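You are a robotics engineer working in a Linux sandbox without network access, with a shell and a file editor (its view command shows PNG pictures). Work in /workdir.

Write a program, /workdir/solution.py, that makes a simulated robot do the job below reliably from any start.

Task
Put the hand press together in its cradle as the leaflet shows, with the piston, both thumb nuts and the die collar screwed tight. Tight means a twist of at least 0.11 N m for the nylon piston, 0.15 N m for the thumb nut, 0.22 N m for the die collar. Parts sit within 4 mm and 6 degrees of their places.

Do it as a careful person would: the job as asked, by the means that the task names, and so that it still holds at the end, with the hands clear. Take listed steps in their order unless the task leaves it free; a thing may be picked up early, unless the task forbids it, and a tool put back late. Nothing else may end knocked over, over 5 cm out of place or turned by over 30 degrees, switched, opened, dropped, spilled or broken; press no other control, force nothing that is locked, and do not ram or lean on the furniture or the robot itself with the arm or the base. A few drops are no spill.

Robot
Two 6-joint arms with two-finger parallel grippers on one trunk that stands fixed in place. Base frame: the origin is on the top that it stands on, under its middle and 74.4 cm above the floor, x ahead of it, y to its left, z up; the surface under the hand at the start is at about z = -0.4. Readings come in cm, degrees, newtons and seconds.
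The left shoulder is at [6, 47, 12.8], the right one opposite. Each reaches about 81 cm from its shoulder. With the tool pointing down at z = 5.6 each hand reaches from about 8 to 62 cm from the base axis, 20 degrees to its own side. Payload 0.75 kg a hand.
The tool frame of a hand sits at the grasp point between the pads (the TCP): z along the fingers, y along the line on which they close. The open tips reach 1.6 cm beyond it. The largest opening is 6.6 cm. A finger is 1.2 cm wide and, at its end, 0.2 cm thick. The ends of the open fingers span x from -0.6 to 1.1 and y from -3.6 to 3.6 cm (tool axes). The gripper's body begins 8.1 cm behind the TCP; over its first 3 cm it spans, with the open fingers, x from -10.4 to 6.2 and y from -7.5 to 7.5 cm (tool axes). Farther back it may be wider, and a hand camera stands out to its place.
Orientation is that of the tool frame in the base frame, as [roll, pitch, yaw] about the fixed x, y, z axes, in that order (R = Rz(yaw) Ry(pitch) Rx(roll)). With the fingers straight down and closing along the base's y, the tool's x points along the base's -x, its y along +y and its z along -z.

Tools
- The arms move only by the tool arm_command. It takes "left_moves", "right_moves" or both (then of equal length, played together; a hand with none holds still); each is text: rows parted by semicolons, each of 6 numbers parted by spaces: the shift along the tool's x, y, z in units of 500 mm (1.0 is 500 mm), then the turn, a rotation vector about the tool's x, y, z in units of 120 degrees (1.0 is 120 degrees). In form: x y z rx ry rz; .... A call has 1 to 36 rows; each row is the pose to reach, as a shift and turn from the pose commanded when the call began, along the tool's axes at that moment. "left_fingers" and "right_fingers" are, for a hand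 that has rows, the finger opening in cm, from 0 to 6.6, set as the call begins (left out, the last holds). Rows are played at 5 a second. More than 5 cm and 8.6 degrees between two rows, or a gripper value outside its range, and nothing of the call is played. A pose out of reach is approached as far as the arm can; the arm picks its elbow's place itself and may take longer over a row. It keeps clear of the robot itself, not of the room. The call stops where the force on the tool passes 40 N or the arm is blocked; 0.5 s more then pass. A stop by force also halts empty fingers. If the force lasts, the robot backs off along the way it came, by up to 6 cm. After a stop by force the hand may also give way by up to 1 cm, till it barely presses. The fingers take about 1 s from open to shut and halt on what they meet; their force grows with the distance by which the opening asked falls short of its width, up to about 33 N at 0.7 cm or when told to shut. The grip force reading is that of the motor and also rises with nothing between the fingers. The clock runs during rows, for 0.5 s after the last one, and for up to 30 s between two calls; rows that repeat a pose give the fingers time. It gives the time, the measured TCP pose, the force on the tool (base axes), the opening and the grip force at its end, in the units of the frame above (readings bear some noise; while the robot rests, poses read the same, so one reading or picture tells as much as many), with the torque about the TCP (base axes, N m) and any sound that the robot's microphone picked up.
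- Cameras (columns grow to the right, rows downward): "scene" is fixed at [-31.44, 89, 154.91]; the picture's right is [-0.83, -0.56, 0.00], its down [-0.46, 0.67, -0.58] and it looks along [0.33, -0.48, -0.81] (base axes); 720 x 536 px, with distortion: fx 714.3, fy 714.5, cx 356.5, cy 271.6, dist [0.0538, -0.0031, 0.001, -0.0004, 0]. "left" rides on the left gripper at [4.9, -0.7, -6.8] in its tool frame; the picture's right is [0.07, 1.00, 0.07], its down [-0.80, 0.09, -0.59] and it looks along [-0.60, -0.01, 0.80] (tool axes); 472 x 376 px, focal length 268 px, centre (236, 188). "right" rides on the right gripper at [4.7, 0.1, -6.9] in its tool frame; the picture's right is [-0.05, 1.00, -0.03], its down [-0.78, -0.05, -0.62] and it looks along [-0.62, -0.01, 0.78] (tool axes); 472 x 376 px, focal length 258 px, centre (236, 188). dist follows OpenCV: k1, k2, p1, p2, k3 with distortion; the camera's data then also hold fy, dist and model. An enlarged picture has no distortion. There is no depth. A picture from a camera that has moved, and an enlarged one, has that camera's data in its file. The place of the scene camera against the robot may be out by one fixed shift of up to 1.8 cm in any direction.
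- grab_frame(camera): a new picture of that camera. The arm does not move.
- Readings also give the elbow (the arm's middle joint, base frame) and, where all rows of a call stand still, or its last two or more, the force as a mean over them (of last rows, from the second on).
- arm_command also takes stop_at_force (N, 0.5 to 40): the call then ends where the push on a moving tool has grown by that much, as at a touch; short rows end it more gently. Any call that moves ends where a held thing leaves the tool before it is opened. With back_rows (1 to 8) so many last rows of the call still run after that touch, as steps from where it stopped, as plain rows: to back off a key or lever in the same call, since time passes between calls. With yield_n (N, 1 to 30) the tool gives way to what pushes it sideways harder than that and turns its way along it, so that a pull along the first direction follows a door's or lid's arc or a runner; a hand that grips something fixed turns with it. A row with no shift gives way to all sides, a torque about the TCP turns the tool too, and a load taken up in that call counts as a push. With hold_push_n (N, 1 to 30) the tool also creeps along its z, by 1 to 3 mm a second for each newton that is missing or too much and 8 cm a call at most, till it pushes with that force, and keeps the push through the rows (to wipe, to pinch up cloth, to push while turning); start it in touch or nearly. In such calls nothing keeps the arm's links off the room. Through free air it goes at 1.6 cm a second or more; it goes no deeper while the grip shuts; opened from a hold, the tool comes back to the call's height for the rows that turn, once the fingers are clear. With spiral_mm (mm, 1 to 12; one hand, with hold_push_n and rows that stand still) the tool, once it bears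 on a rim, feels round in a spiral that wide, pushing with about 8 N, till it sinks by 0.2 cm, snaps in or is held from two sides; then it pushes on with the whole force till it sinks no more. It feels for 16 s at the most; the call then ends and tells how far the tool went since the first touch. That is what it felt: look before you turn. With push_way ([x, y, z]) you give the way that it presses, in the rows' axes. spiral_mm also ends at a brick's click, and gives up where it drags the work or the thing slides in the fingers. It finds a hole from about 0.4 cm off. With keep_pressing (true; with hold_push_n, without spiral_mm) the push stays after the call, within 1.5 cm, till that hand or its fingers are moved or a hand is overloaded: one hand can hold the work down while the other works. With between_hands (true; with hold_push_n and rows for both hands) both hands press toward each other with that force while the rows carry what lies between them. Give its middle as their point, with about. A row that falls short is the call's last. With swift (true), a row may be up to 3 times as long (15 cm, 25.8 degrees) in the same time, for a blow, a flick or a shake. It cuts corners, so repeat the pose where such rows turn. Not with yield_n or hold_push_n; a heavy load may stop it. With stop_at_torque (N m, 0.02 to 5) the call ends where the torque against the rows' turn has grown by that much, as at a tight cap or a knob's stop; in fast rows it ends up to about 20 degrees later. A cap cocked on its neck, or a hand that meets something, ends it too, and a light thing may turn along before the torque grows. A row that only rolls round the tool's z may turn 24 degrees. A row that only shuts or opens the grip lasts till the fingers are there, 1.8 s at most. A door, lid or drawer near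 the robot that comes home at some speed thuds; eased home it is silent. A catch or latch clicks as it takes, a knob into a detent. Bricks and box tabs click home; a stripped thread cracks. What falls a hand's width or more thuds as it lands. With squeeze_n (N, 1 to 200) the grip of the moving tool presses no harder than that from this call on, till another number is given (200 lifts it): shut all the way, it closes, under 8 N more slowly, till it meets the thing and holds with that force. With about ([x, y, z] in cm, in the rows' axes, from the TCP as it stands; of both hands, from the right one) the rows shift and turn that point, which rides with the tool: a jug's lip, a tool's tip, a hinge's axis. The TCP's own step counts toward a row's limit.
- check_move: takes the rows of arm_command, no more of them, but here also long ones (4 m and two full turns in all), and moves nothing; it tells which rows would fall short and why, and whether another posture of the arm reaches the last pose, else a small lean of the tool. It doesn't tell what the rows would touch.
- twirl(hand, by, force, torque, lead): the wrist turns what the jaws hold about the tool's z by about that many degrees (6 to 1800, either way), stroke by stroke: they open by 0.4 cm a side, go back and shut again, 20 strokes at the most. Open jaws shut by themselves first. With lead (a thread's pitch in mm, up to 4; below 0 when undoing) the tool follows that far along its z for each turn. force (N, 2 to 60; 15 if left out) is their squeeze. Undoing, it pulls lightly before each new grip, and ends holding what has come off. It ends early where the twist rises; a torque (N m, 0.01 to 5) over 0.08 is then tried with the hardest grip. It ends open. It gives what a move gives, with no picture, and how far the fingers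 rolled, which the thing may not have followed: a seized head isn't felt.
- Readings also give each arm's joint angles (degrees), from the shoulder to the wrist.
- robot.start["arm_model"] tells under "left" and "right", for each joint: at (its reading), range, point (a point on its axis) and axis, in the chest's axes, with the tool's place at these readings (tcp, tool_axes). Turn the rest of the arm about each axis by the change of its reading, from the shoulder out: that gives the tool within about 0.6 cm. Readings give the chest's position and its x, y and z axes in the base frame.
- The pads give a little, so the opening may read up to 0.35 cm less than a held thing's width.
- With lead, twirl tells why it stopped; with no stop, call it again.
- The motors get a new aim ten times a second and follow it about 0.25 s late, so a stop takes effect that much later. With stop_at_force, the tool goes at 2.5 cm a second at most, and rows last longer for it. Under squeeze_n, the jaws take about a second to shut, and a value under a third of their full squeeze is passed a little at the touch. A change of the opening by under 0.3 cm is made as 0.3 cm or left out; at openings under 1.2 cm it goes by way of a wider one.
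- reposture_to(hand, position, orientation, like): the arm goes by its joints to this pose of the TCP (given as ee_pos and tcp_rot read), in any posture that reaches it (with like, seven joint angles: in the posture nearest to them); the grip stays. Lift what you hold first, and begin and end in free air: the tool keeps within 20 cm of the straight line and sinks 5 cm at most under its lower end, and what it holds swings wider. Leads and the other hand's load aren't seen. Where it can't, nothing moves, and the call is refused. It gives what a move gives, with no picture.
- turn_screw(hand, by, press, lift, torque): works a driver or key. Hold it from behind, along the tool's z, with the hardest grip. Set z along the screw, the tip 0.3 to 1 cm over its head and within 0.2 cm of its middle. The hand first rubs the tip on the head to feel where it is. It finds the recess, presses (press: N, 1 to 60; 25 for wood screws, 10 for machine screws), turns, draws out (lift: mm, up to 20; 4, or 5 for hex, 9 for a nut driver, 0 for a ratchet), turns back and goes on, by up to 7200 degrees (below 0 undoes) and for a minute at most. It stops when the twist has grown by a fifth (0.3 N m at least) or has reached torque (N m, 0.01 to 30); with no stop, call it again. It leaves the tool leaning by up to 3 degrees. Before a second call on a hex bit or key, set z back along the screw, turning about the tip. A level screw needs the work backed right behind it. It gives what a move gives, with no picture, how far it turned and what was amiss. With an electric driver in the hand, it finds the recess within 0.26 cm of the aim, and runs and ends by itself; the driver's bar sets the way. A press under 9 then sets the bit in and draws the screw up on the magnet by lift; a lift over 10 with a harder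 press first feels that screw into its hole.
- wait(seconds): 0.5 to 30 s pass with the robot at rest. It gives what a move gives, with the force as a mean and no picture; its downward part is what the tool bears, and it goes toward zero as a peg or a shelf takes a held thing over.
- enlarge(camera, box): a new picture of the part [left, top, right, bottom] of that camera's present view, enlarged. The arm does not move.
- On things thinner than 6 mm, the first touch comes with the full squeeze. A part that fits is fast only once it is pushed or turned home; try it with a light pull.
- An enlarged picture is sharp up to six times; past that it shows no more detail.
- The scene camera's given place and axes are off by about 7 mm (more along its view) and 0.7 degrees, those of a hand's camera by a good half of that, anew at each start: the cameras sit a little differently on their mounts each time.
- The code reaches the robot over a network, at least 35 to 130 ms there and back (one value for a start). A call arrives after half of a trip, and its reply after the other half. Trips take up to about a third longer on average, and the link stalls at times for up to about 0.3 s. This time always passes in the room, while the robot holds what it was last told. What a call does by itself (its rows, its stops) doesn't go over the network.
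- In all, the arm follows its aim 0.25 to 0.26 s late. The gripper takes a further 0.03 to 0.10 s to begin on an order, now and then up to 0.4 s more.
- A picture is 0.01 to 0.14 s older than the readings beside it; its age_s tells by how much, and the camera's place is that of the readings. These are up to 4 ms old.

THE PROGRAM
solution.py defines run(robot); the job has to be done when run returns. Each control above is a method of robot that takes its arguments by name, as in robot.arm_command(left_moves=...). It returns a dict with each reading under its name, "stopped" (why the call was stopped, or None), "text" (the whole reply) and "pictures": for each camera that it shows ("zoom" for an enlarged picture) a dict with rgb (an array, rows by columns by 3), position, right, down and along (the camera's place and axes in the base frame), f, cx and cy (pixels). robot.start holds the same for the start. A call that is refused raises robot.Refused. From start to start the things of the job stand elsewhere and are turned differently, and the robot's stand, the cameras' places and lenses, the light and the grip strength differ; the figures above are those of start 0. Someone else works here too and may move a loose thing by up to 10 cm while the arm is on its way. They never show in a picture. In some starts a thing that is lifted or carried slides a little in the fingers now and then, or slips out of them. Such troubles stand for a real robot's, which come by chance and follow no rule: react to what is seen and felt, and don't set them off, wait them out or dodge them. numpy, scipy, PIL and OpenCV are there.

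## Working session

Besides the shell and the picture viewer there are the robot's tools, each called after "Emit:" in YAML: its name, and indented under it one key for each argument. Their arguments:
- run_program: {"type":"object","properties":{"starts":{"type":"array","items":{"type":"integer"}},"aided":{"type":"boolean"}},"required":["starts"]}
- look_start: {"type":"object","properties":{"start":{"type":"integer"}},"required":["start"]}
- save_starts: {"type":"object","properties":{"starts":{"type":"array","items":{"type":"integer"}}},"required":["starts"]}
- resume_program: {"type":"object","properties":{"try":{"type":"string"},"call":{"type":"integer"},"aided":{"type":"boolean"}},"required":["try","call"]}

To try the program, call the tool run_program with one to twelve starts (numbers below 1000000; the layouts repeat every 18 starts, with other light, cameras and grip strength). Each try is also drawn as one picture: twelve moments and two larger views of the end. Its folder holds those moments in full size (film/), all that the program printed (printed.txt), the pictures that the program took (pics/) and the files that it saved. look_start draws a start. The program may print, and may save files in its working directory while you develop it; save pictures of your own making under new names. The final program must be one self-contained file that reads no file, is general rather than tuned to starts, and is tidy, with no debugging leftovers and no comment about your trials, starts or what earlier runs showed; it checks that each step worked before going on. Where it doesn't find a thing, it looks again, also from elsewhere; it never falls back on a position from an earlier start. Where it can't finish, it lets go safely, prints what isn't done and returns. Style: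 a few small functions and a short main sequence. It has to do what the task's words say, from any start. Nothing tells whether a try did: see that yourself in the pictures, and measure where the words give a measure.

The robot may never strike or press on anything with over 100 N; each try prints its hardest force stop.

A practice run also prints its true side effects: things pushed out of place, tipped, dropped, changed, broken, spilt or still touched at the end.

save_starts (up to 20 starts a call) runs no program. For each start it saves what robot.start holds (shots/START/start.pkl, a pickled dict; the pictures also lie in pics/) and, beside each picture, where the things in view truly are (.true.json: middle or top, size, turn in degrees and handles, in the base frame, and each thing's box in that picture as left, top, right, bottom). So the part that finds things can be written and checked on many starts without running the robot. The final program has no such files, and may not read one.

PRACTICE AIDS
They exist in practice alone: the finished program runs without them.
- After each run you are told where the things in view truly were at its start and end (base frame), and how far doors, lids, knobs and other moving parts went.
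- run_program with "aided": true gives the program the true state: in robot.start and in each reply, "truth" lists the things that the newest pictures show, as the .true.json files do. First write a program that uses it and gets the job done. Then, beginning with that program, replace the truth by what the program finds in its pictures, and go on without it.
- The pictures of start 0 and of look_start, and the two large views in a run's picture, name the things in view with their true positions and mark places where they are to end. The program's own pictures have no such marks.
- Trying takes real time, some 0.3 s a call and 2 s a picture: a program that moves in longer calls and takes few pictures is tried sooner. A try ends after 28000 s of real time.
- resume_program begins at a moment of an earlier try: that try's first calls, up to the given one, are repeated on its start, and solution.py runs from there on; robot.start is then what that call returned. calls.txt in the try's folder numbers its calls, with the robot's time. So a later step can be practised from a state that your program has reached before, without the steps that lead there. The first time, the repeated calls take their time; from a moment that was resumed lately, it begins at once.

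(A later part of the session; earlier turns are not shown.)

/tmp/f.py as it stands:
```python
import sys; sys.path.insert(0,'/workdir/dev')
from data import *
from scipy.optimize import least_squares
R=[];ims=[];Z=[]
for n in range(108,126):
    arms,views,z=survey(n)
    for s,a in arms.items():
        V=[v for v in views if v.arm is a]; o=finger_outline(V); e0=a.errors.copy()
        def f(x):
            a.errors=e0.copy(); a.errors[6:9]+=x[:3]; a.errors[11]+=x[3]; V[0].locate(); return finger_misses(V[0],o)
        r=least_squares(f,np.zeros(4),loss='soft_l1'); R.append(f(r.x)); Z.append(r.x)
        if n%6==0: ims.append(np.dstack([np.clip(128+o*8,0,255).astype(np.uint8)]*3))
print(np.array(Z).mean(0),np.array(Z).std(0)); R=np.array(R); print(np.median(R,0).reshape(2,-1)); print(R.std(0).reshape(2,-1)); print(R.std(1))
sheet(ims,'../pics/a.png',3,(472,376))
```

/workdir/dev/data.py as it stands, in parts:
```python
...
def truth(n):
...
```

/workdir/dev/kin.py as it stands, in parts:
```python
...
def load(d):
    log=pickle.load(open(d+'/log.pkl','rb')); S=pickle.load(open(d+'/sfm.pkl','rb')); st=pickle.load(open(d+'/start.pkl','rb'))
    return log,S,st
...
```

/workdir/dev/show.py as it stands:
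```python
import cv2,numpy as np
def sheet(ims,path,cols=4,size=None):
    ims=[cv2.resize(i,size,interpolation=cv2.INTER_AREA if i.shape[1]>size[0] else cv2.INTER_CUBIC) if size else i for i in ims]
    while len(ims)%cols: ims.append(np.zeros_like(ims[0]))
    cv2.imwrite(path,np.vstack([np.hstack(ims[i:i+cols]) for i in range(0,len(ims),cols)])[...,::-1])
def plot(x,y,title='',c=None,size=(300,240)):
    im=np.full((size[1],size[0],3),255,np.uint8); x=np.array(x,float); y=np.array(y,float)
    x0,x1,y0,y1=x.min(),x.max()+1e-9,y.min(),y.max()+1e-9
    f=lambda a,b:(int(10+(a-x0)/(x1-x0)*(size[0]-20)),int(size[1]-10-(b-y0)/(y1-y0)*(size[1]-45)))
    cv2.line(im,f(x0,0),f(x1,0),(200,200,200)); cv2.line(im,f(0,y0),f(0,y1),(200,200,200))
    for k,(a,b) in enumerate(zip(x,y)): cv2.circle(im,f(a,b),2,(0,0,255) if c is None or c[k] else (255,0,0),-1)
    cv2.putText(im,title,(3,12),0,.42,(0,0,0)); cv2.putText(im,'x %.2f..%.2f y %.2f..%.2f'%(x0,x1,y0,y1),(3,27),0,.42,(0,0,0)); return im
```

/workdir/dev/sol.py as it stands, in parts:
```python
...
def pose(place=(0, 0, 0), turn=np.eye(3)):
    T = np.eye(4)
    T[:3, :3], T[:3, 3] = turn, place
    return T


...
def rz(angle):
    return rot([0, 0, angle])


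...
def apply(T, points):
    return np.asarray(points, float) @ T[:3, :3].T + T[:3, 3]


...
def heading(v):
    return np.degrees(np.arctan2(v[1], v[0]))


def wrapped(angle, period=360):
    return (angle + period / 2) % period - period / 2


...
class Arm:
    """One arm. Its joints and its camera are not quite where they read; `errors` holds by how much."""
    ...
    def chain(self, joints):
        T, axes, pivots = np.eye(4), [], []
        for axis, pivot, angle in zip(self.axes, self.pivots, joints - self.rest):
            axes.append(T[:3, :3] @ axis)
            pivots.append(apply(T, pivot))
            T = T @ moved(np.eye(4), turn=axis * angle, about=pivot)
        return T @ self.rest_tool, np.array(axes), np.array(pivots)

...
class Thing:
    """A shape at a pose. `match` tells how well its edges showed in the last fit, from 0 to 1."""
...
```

View /tmp/lay.png

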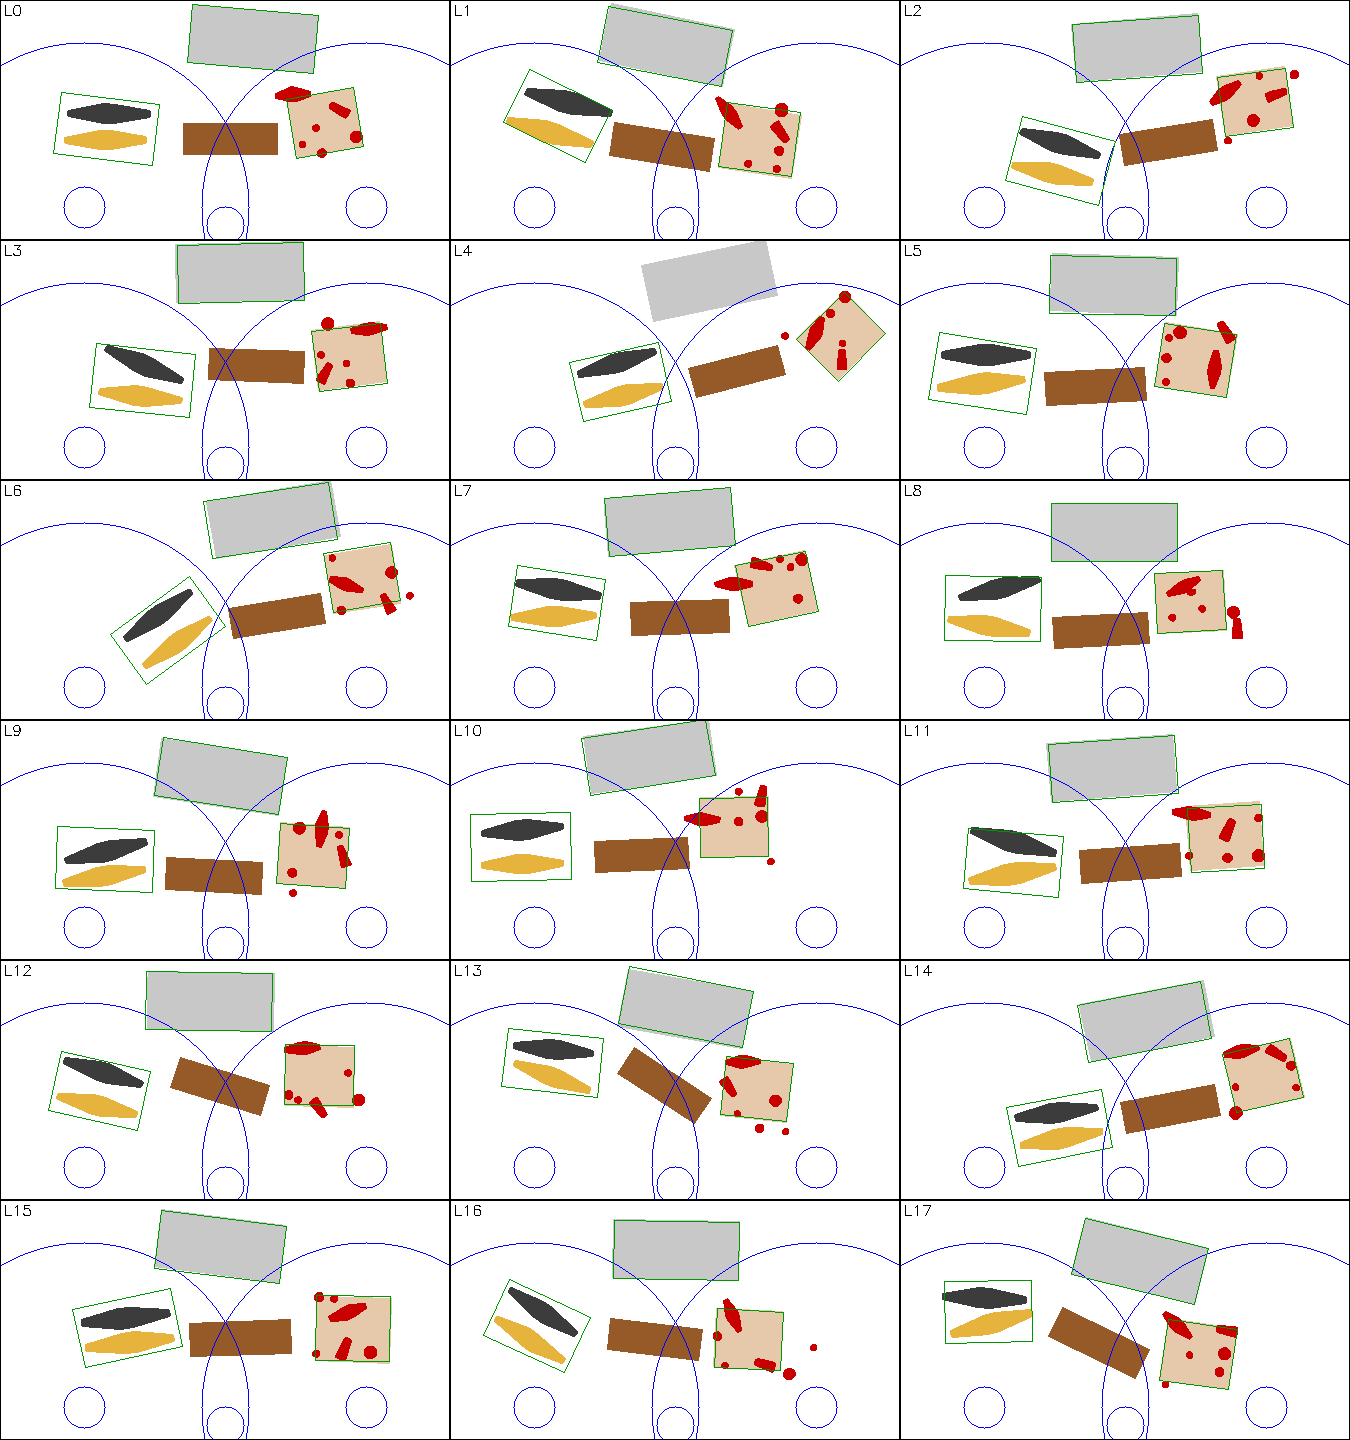

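```bash
cd /workdir && for f in e10 e11 e12; do echo "#### $f"; cat exp/$f.py; done; for r in 020 021 022; do echo "## $r"; cat runs/${r}_start108/printed.txt | cut -c1-200 | tail -22; done; cat runs/028_start108/printed.txt | cut -c1-150 | tail -16
```

```text
#### e10
def run(robot):
    arms,z,things=setup(robot,108); L,R=arms['left'],arms['right']
    th={t.name:t for t in things}; cr=th['cradle']; s=cr.size
    c,b,_=pickle.load(open('/workdir/runs/012_start108/state.pkl','rb')); pi=th['piston'].at(b@pose([0,0,BAR*s]))
    ba=th['barrel'].at(pi.pose@pose([0,0,1.32*s])); bar=th['dark bar']
    ba=fit(ba,views_of('018_start108',arms,'barrel'),[.5,.5,.3,.1,.1,3,.001],[.5,.3,.2,.1,.07]); print(v6(ba.pose))
    held=inv(pose([8.6*s,0,1.0],ry(-10)@np.diag([1,-1,-1.]))@pose([-.35,0,0]))
    def refit(held,slack=[.1,.05,.05,.5,4,.5,.001]):
        v=keep(L.wide_view(),'held'); b2=fit(bar.at(L.tool@held),[v],slack,[.6,.4,.2,.15,.1],frame=L.tool@pose([.35,0,.4])); snap(v,[b2],'held')
        print('held',v6(inv(held)@inv(L.tool)@b2.pose),b2.match); return inv(L.tool)@b2.pose
    held=refit(held); goal=ba.pose@pose([0,0,.33*s])
    def tell(l): print(l,(L.tool@held)[:3,3]-goal[:3,3],L.reply['left_ft_force'],true(robot,'left','dark'),true(robot,'left','barrel'),L.reply['stopped'])
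    approach(L,raised(goal@inv(held),6.1),held[:3,3]); tell('hover')
    L.follow(line(L.tool,raised(L.tool,-.9),.2)); tell('in')
    L.play([np.eye(4)]*4,0,squeeze_n=4); tell('loose')
    L.follow(helix(L.tool,0,.4)); tell('wiggled')
    for k in range(6):
        L.follow(helix(L.tool,1,.3,16)); tell('down')
    held=refit(held)
    L.play([np.eye(4)]*4,3.6,squeeze_n=200); tell('open'); L.move(raised(L.tool,8)); v=L.wide_view(); snap(v,[bar.at(goal),ba],'done')
    go(L,pose([24,44,26],DOWN),24,opening=WIDE)
#### e11
def run(robot):
    arms,z,things=setup(robot,108); L,R=arms['left'],arms['right']
    def tell(l): print(l,L.reply['left_ft_force'],true(robot,'left','dark'),true(robot,'left','barrel'),L.reply['stopped'])
    p=np.array([28.56,-1.6,13]); tell('start')
    go(R,pose(p+[0,-14,6],rz(90)@ry(-15)@DOWN),22); snap(R.close_view(p,2.2),[],'a')
    go(R,pose(p+[-10,-9,-3],rz(40)@ry(-35)@DOWN),18); snap(R.close_view(p,2.2),[],'a')
    L.play([np.eye(4)]*8,3.6,squeeze_n=200); tell('open'); snap(R.close_view(p,6.2),[],'c')
#### e12
def run(robot):
    arms,z,things=setup(robot,108); L,R=arms['left'],arms['right']
    def tell(l): print(l,L.tool[:3,3],L.reply['left_ft_force'],true(robot,'right','dark'),true(robot,'right','barrel'),L.reply['stopped'])
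    p=np.array([28.6,-1.65,13.6]); tell('start')
    L.move(raised(L.tool,5),4.6); T=pose(p+[0,0,1.58],rz(-90)@DOWN)@pose([-.35,0,0]); L.settle(raised(T,2),.1)
    L.move(raised(T,.8),pace=.3); L.move(raised(T,.3),pace=.3)
    for k in range(10):
        L.follow(line(L.tool,raised(L.tool,-.3),.15)); tell('push')
        if k%3==0: snap(R.close_view(p-[0,0,2],5),[],'c')
        if L.reply['stopped']: break
## 020
[28.62 -1.72  6.36 -0.1  -0.06 90.28]
held [ 0.07 -0.08 -0.03  0.22 -0.86  0.26] 0.6444497448550028
   approach [ 0.06 -0.04 -0.27] [0.04 0.01 0.19]
   approach [-0.01  0.01 -0.3 ] [ 0.33 -0.19 -0.04]
   approach [ 0.09  0.09 -0.36] [ 0.13 -0.09 -0.12]
   approach [-0.01  0.01 -0.05] [ 0.13 -0.09 -0.13]
hover [-0.01  0.01  6.35] [4.6, -8.3, 0.5] [([28.5, -1.6, 13.6], -90.0, 2)] [([28.6, -1.6, 9.5], -90.0, 0)] None
in [-0.02  0.03  5.56] [4.5, -8.2, 2.6] [([28.5, -1.6, 13.1], -90.0, 1)] [([28.6, -1.6, 9.5], -90.0, 0)] None
loose [-0.02  0.03  5.55] [4.5, -7.3, 1.6] [([28.5, -1.6, 13.1], -90.0, 1)] [([28.6, -1.6, 9.5], -90.0, 0)] None
wiggled [-0.09  0.1   5.54] [-1.5, 1.5, -2.4] [([28.5, -1.5, 13.0], -89.0, 0)] [([28.6, -1.6, 9.5], -89.0, 0)] None
down [-0.01  0.01  5.06] [1.9, -4.2, 2.6] [([28.6, -1.6, 13.0], -89.0, 4)] [([28.6, -1.6, 9.5], -89.0, 0)] None
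down [-0.06  0.04  4.35] [1.2, -2.0, 2.2] [([28.5, -1.4, 13.0], -89.0, 9)] [([28.6, -1.6, 9.5], -89.0, 1)] None
down [-0.13  0.    3.47] [-1.1, 2.2, 1.7] [([28.5, -1.2, 13.0], -89.0, 16)] [([28.6, -1.5, 9.5], -89.0, 1)] None
down [-0.02 -0.11  2.61] [1.1, -2.7, 2.9] [([28.5, -1.1, 13.0], -90.0, 23)] [([28.5, -1.5, 9.5], -89.0, 1)] None
down [-0.02 -0.07  1.68] [-0.3, 1.6, 3.6] [([28.5, -1.0, 13.1], -90.0, 29)] [([28.5, -1.5, 9.5], -89.0, 1)] None
down [ 0.   -0.04  0.78] [-0.8, 2.8, 4.6] [([28.5, -0.9, 13.0], -90.0, 32)] [([28.5, -1.5, 9.5], -89.0, 1)] None
held [-0.09  0.02 -0.04 -0.19 -0.58 -0.32] 0.27589129678087315
open [-0.01 -0.13  0.74] [0.3, 0.0, 0.2] [([28.5, -1.0, 12.9], -90.0, 32)] [([28.5, -1.5, 9.5], -89.0, 0)] None
## 021
start [0.0, 2.4, -2.8] [([28.5, -1.5, 13.0], -89.0, 0)] [([28.6, -1.6, 9.5], -89.0, 0)] None
open [1.9, -4.2, -0.6] [([28.5, -1.5, 13.0], -89.0, 0)] [([28.6, -1.6, 9.5], -89.0, 0)] None
## 022
start [28.43  6.59 13.05] [1.8, -4.0, -0.4] [([28.5, -1.5, 13.0], -89.0, 0)] [([28.6, -1.6, 9.5], -89.0, 0)] None
push [28.59 -2.03 15.08] [5.0, -10.6, 9.1] [([28.6, -1.6, 12.9], -89.0, 1)] [([28.6, -1.6, 9.5], -89.0, 0)] None
push [28.6  -2.05 15.03] [3.7, -10.2, 10.2] [([28.6, -1.6, 12.9], -89.0, 1)] [([28.6, -1.6, 9.5], -89.0, 0)] None
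push [28.61 -2.05 14.98] [4.1, -9.8, 12.0] [([28.6, -1.6, 12.8], -89.0, 0)] [([28.6, -1.6, 9.5], -89.0, 0)] None
push [28.61 -2.06 14.93] [3.2, -7.0, 13.0] [([28.6, -1.6, 12.8], -89.0, 0)] [([28.6, -1.6, 9.5], -89.0, 0)] None
push [28.61 -2.1  14.77] [3.4, -5.3, 13.6] [([28.6, -1.7, 12.6], -89.0, 5)] [([28.6, -1.6, 9.5], -89.0, 0)] None
push [28.61 -2.06 14.43] [3.6, -7.9, 13.4] [([28.6, -1.6, 12.3], -89.0, 1)] [([28.6, -1.6, 9.5], -89.0, 0)] None
push [28.62 -2.1  14.25] [2.5, -5.4, 13.3] [([28.6, -1.7, 12.1], -89.0, 2)] [([28.6, -1.6, 9.5], -89.0, 0)] None
push [28.59 -2.07 13.83] [3.1, -6.0, 13.3] [([28.6, -1.6, 11.7], -89.0, 0)] [([28.6, -1.6, 9.5], -89.0, 0)] None
push [28.6  -2.06 13.62] [3.3, -5.6, 13.7] [([28.6, -1.7, 11.4], -89.0, 1)] [([28.6, -1.6, 9.5], -89.0, 0)] None
push [28.59 -2.05 13.47] [-0.4, 0.1, 9.8] [([28.6, -1.6, 11.3], -89.0, 0)] [([28.6, -1.6, 9.5], -89.0, 0)] None
   approach [ 0.04 -0.08 -0.03] [-0.01 -0.13  0.06]
push [28.97 -1.65 15.12] [6.6, -13.6, 5.1] [([28.6, -1.6, 9.5], -89.0, 0), ([28.5, -1.5, 12.9], -89.0, 0)]
push [28.96 -1.63 15.1 ] [5.0, -10.2, 8.0] [([28.6, -1.6, 9.5], -89.0, 0), ([28.5, -1.6, 12.9], -89.0, 1)]
push [28.97 -1.64 14.98] [4.0, -8.7, 11.2] [([28.6, -1.6, 9.5], -89.0, 0), ([28.6, -1.6, 12.8], -89.0, 2)]
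push [28.99 -1.63 14.7 ] [-1.4, 2.8, 9.5] [([28.6, -1.6, 9.5], -89.0, 0), ([28.6, -1.6, 12.5], -89.0, 2)]
push [28.98 -1.67 14.05] [1.6, -3.9, 13.2] [([28.6, -1.6, 9.5], -89.0, 0), ([28.6, -1.6, 11.9], -89.0, 2)]
push [28.99 -1.67 13.52] [1.2, -1.2, 13.9] [([28.6, -1.6, 9.5], -89.0, 0), ([28.6, -1.7, 11.4], -89.0, 2)]
push [28.98 -1.65 12.62] [1.8, -5.4, 12.8] [([28.6, -1.6, 9.5], -89.0, 0), ([28.6, -1.6, 10.5], -89.0, 2)]
push [28.99 -1.68 12.04] [0.8, -3.0, 13.1] [([28.6, -1.6, 9.5], -89.0, 0), ([28.6, -1.7, 9.9], -89.0, 2)]
push [29.   -1.68 11.49] [1.4, -1.1, 11.2] [([28.6, -1.6, 9.5], -89.0, 0), ([28.6, -1.7, 9.3], -89.0, 2)]
push [29.02 -1.7  10.92] [0.8, 0.0, 14.0] [([28.6, -1.6, 9.5], -89.0, 0), ([28.6, -1.7, 8.7], -89.0, 2)]
push [29.02 -1.75 10.22] [1.6, -3.0, 15.3] [([28.6, -1.6, 9.5], -89.0, 1), ([28.6, -1.7, 7.8], -90.0, 3)]
push [29.01 -1.73  9.69] [0.2, -1.5, 14.8] [([28.6, -1.6, 9.5], -89.0, 1), ([28.6, -1.7, 7.4], -90.0, 1)]
push [29.02 -1.74  9.62] [0.5, -2.2, 20.8] [([28.6, -1.7, 9.5], -90.0, 2), ([28.6, -1.8, 7.4], -90.0, 2)]
push [29.03 -1.78  9.62] [-0.9, 1.8, 30.2] [([28.6, -1.7, 9.5], -90.0, 2), ([28.6, -1.8, 7.4], -90.0, 2)]
up [29.05 -1.8  17.9 ] [-3.5, 6.9, -1.7] [([28.6, -1.8, 9.5], -89.0, 0), ([28.6, -1.8, 7.3], -90.0, 0)]
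```

```bash
cd /workdir/dev && cat > t_x.py <<'E'
from data import *
ext=[]
for n in range(108,126):
    th={a[0]:Thing(*a) for a in pickle.load(open(f'cal/things{n}.pkl','rb'))}
    t=[t for t in truth(n) if 'ribbed' in t['name']][0]
    c=np.array(t['centre']); sx,sy=t['size'][:2]; q=c+np.array([[a*sx/2,b*sy/2,0] for a,b in((1,1),(1,-1),(-1,-1),(-1,1))])@rz(t['yaw']).T
    a,b=th['pale bar'],th['dark bar']; ha=heading(a.pose[:3,0]); h=ha+wrapped(heading(b.pose[:3,0])-ha,180)/2
    F=pose((a.pose[:3,3]+b.pose[:3,3])/2,rz(h)); e=abs(apply(inv(F),q)).max(0)
    z=pickle.load(open(f'cal/{n}.pkl','rb'))[1]
    bd=th['board']; d=max(norm((np.array(t['centre'])-bd.middle)[:2],np.inf) for t in truth(n) if t['kind'] in('nut','die','collar','piston','barrel'))
    print(n,e[:2],'%.0f'%wrapped(h-t['yaw'],180),'%.2f %.2f'%(a.pose[2,3]-z,b.pose[2,3]-z),'parts from board %.0f'%d, ' '.join('%s %.2f'%(k[:4],v.match) for k,v in th.items()))
st=pickle.load(open('cal/start108.pkl','rb')); A=Arm(types.SimpleNamespace(start=st),'right')
print(A.pivots,A.axes,A.rest,A.rest_tool,sep='\n')
for el in (120,140,150,160,165,170,175):
    T,ax,pv=A.chain(np.array([0,0,el,0,90,0.])); print(el,norm(pv[4]-pv[1]),norm(T[:3,3]-pv[4]))
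E
python3 t_x.py
```

```text
108 [17.8 13. ] 7 2.09 2.07 parts from board 11 crad 0.65 leaf 0.78 dark 0.69 pale 0.74 barr 0.67 pist 0.76 coll 0.73 nut 0.70 die 0.62 boar 0.58
109 [17.5  12.94] 11 1.78 1.82 parts from board 11 crad 0.61 leaf 0.67 dark 0.57 pale 0.70 barr 0.73 pist 0.80 coll 0.75 nut 0.72 die 0.70 boar 0.66
110 [17.73 11.62] 1 1.93 1.98 parts from board 14 crad 0.68 leaf 0.63 dark 0.71 pale 0.78 barr 0.75 pist 0.80 coll 0.78 nut 0.73 die 0.73 boar 0.68
111 [18.29 13.05] -9 2.05 1.94 parts from board 10 crad 0.64 leaf 0.81 dark 0.63 pale 0.80 barr 0.74 pist 0.69 coll 0.79 nut 0.77 die 0.64 boar 0.60
112 [15.51 11.58] 2 2.05 2.00 parts from board 19 crad 0.76 leaf 0.72 dark 0.74 pale 0.75 barr 0.75 pist 0.80 coll 0.85 nut 0.77 die 0.69 boar 0.69
113 [18.68 15.74] 12 1.67 1.76 parts from board 10 crad 0.67 leaf 0.60 dark 0.70 pale 0.66 barr 0.76 pist 0.73 coll 0.71 nut 0.66 die 0.69 boar 0.62
114 [16.66 10.82] -0 2.24 2.12 parts from board 16 crad 0.64 leaf 0.39 dark 0.74 pale 0.87 barr 0.73 pist 0.75 coll 0.79 nut 0.71 die 0.74 boar 0.65
115 [16.03 11.65] 5 1.95 2.05 parts from board 14 crad 0.72 leaf 0.62 dark 0.79 pale 0.73 barr 0.77 pist 0.78 coll 0.78 nut 0.75 die 0.74 boar 0.61
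116 [16.76 11.91] 3 1.82 1.85 parts from board 15 crad 0.66 leaf 0.61 dark 0.77 pale 0.67 barr 0.68 pist 0.51 coll 0.68 nut 0.59 die 0.17 boar 0.63
117 [18.4 15.1] 13 2.05 2.05 parts from board 12 crad 0.64 leaf 0.67 dark 0.71 pale 0.60 barr 0.71 pist 0.77 coll 0.74 nut 0.67 die 0.69 boar 0.58
118 [17.57 11.8 ] 2 2.09 2.19 parts from board 12 crad 0.72 leaf 0.58 dark 0.71 pale 0.70 barr 0.79 pist 0.77 coll 0.85 nut 0.60 die 0.72 boar 0.67
119 [16.44 12.19] 2 1.85 1.87 parts from board 12 crad 0.68 leaf 0.73 dark 0.78 pale 0.84 barr 0.74 pist 0.76 coll 0.72 nut 0.73 die 0.67 boar 0.63
120 [15.52 11.31] -2 2.22 2.26 parts from board 13 crad 0.62 leaf 0.57 dark 0.67 pale 0.77 barr 0.76 pist 0.78 coll 0.81 nut 0.78 die 0.77 boar 0.63
121 [17.18 11.96] -7 1.92 1.90 parts from board 14 crad 0.63 leaf 0.70 dark 0.70 pale 0.81 barr 0.75 pist 0.73 coll 0.79 nut 0.68 die 0.70 boar 0.50
122 [16.59 11.38] -2 1.85 1.90 parts from board 13 crad 0.65 leaf 0.60 dark 0.76 pale 0.84 barr 0.78 pist 0.82 coll 0.80 nut 0.77 die 0.77 boar 0.59
123 [17.68 12.24] -5 1.84 1.85 parts from board 12 crad 0.75 leaf 0.61 dark 0.78 pale 0.82 barr 0.74 pist 0.71 coll 0.75 nut 0.76 die 0.75 boar 0.63
124 [16.29 12.27] -8 1.94 1.97 parts from board 22 crad 0.68 leaf 0.78 dark 0.71 pale 0.70 barr 0.74 pist 0.74 coll 0.59 nut 0.66 die 0.59 boar 0.57
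125 [15.38 11.9 ] 5 2.00 2.10 parts from board 11 crad 0.70 leaf 0.68 dark 0.76 pale 0.83 barr 0.71 pist 0.81 coll 0.82 nut 0.64 die 0.77 boar 0.62
[[  6.01 -47.     7.98]
 [  6.01 -47.    12.78]
 [ 15.25 -35.07  39.39]
 [ 27.45 -19.32  41.07]
 [ 33.56 -11.44  41.92]
 [ 33.43 -11.56  31.44]]
[[ 0.    0.    1.  ]
 [-0.79  0.61  0.  ]
 [-0.79  0.61  0.  ]
 [ 0.61  0.79  0.08]
 [-0.79  0.61  0.  ]
 [-0.01 -0.01 -1.  ]]
[52.24 18.33 66.83  0.14 95.76 51.94]
[[ -1.    -0.    -0.01  33.33]
 [ -0.     1.    -0.01 -11.66]
 [  0.01  -0.01  -1.    21.94]
 [  0.     0.     0.     1.  ]]
120 35.2851927060668 19.9825371422802
140 26.19751012769359 19.982537142280197
150 21.33759432373156 19.9825371422802
160 16.316347648459967 19.982537142280194
165 13.757489179794632 19.982537142280194
170 11.173411841289164 19.982537142280194
175 8.569910869318543 19.982537142280194
```

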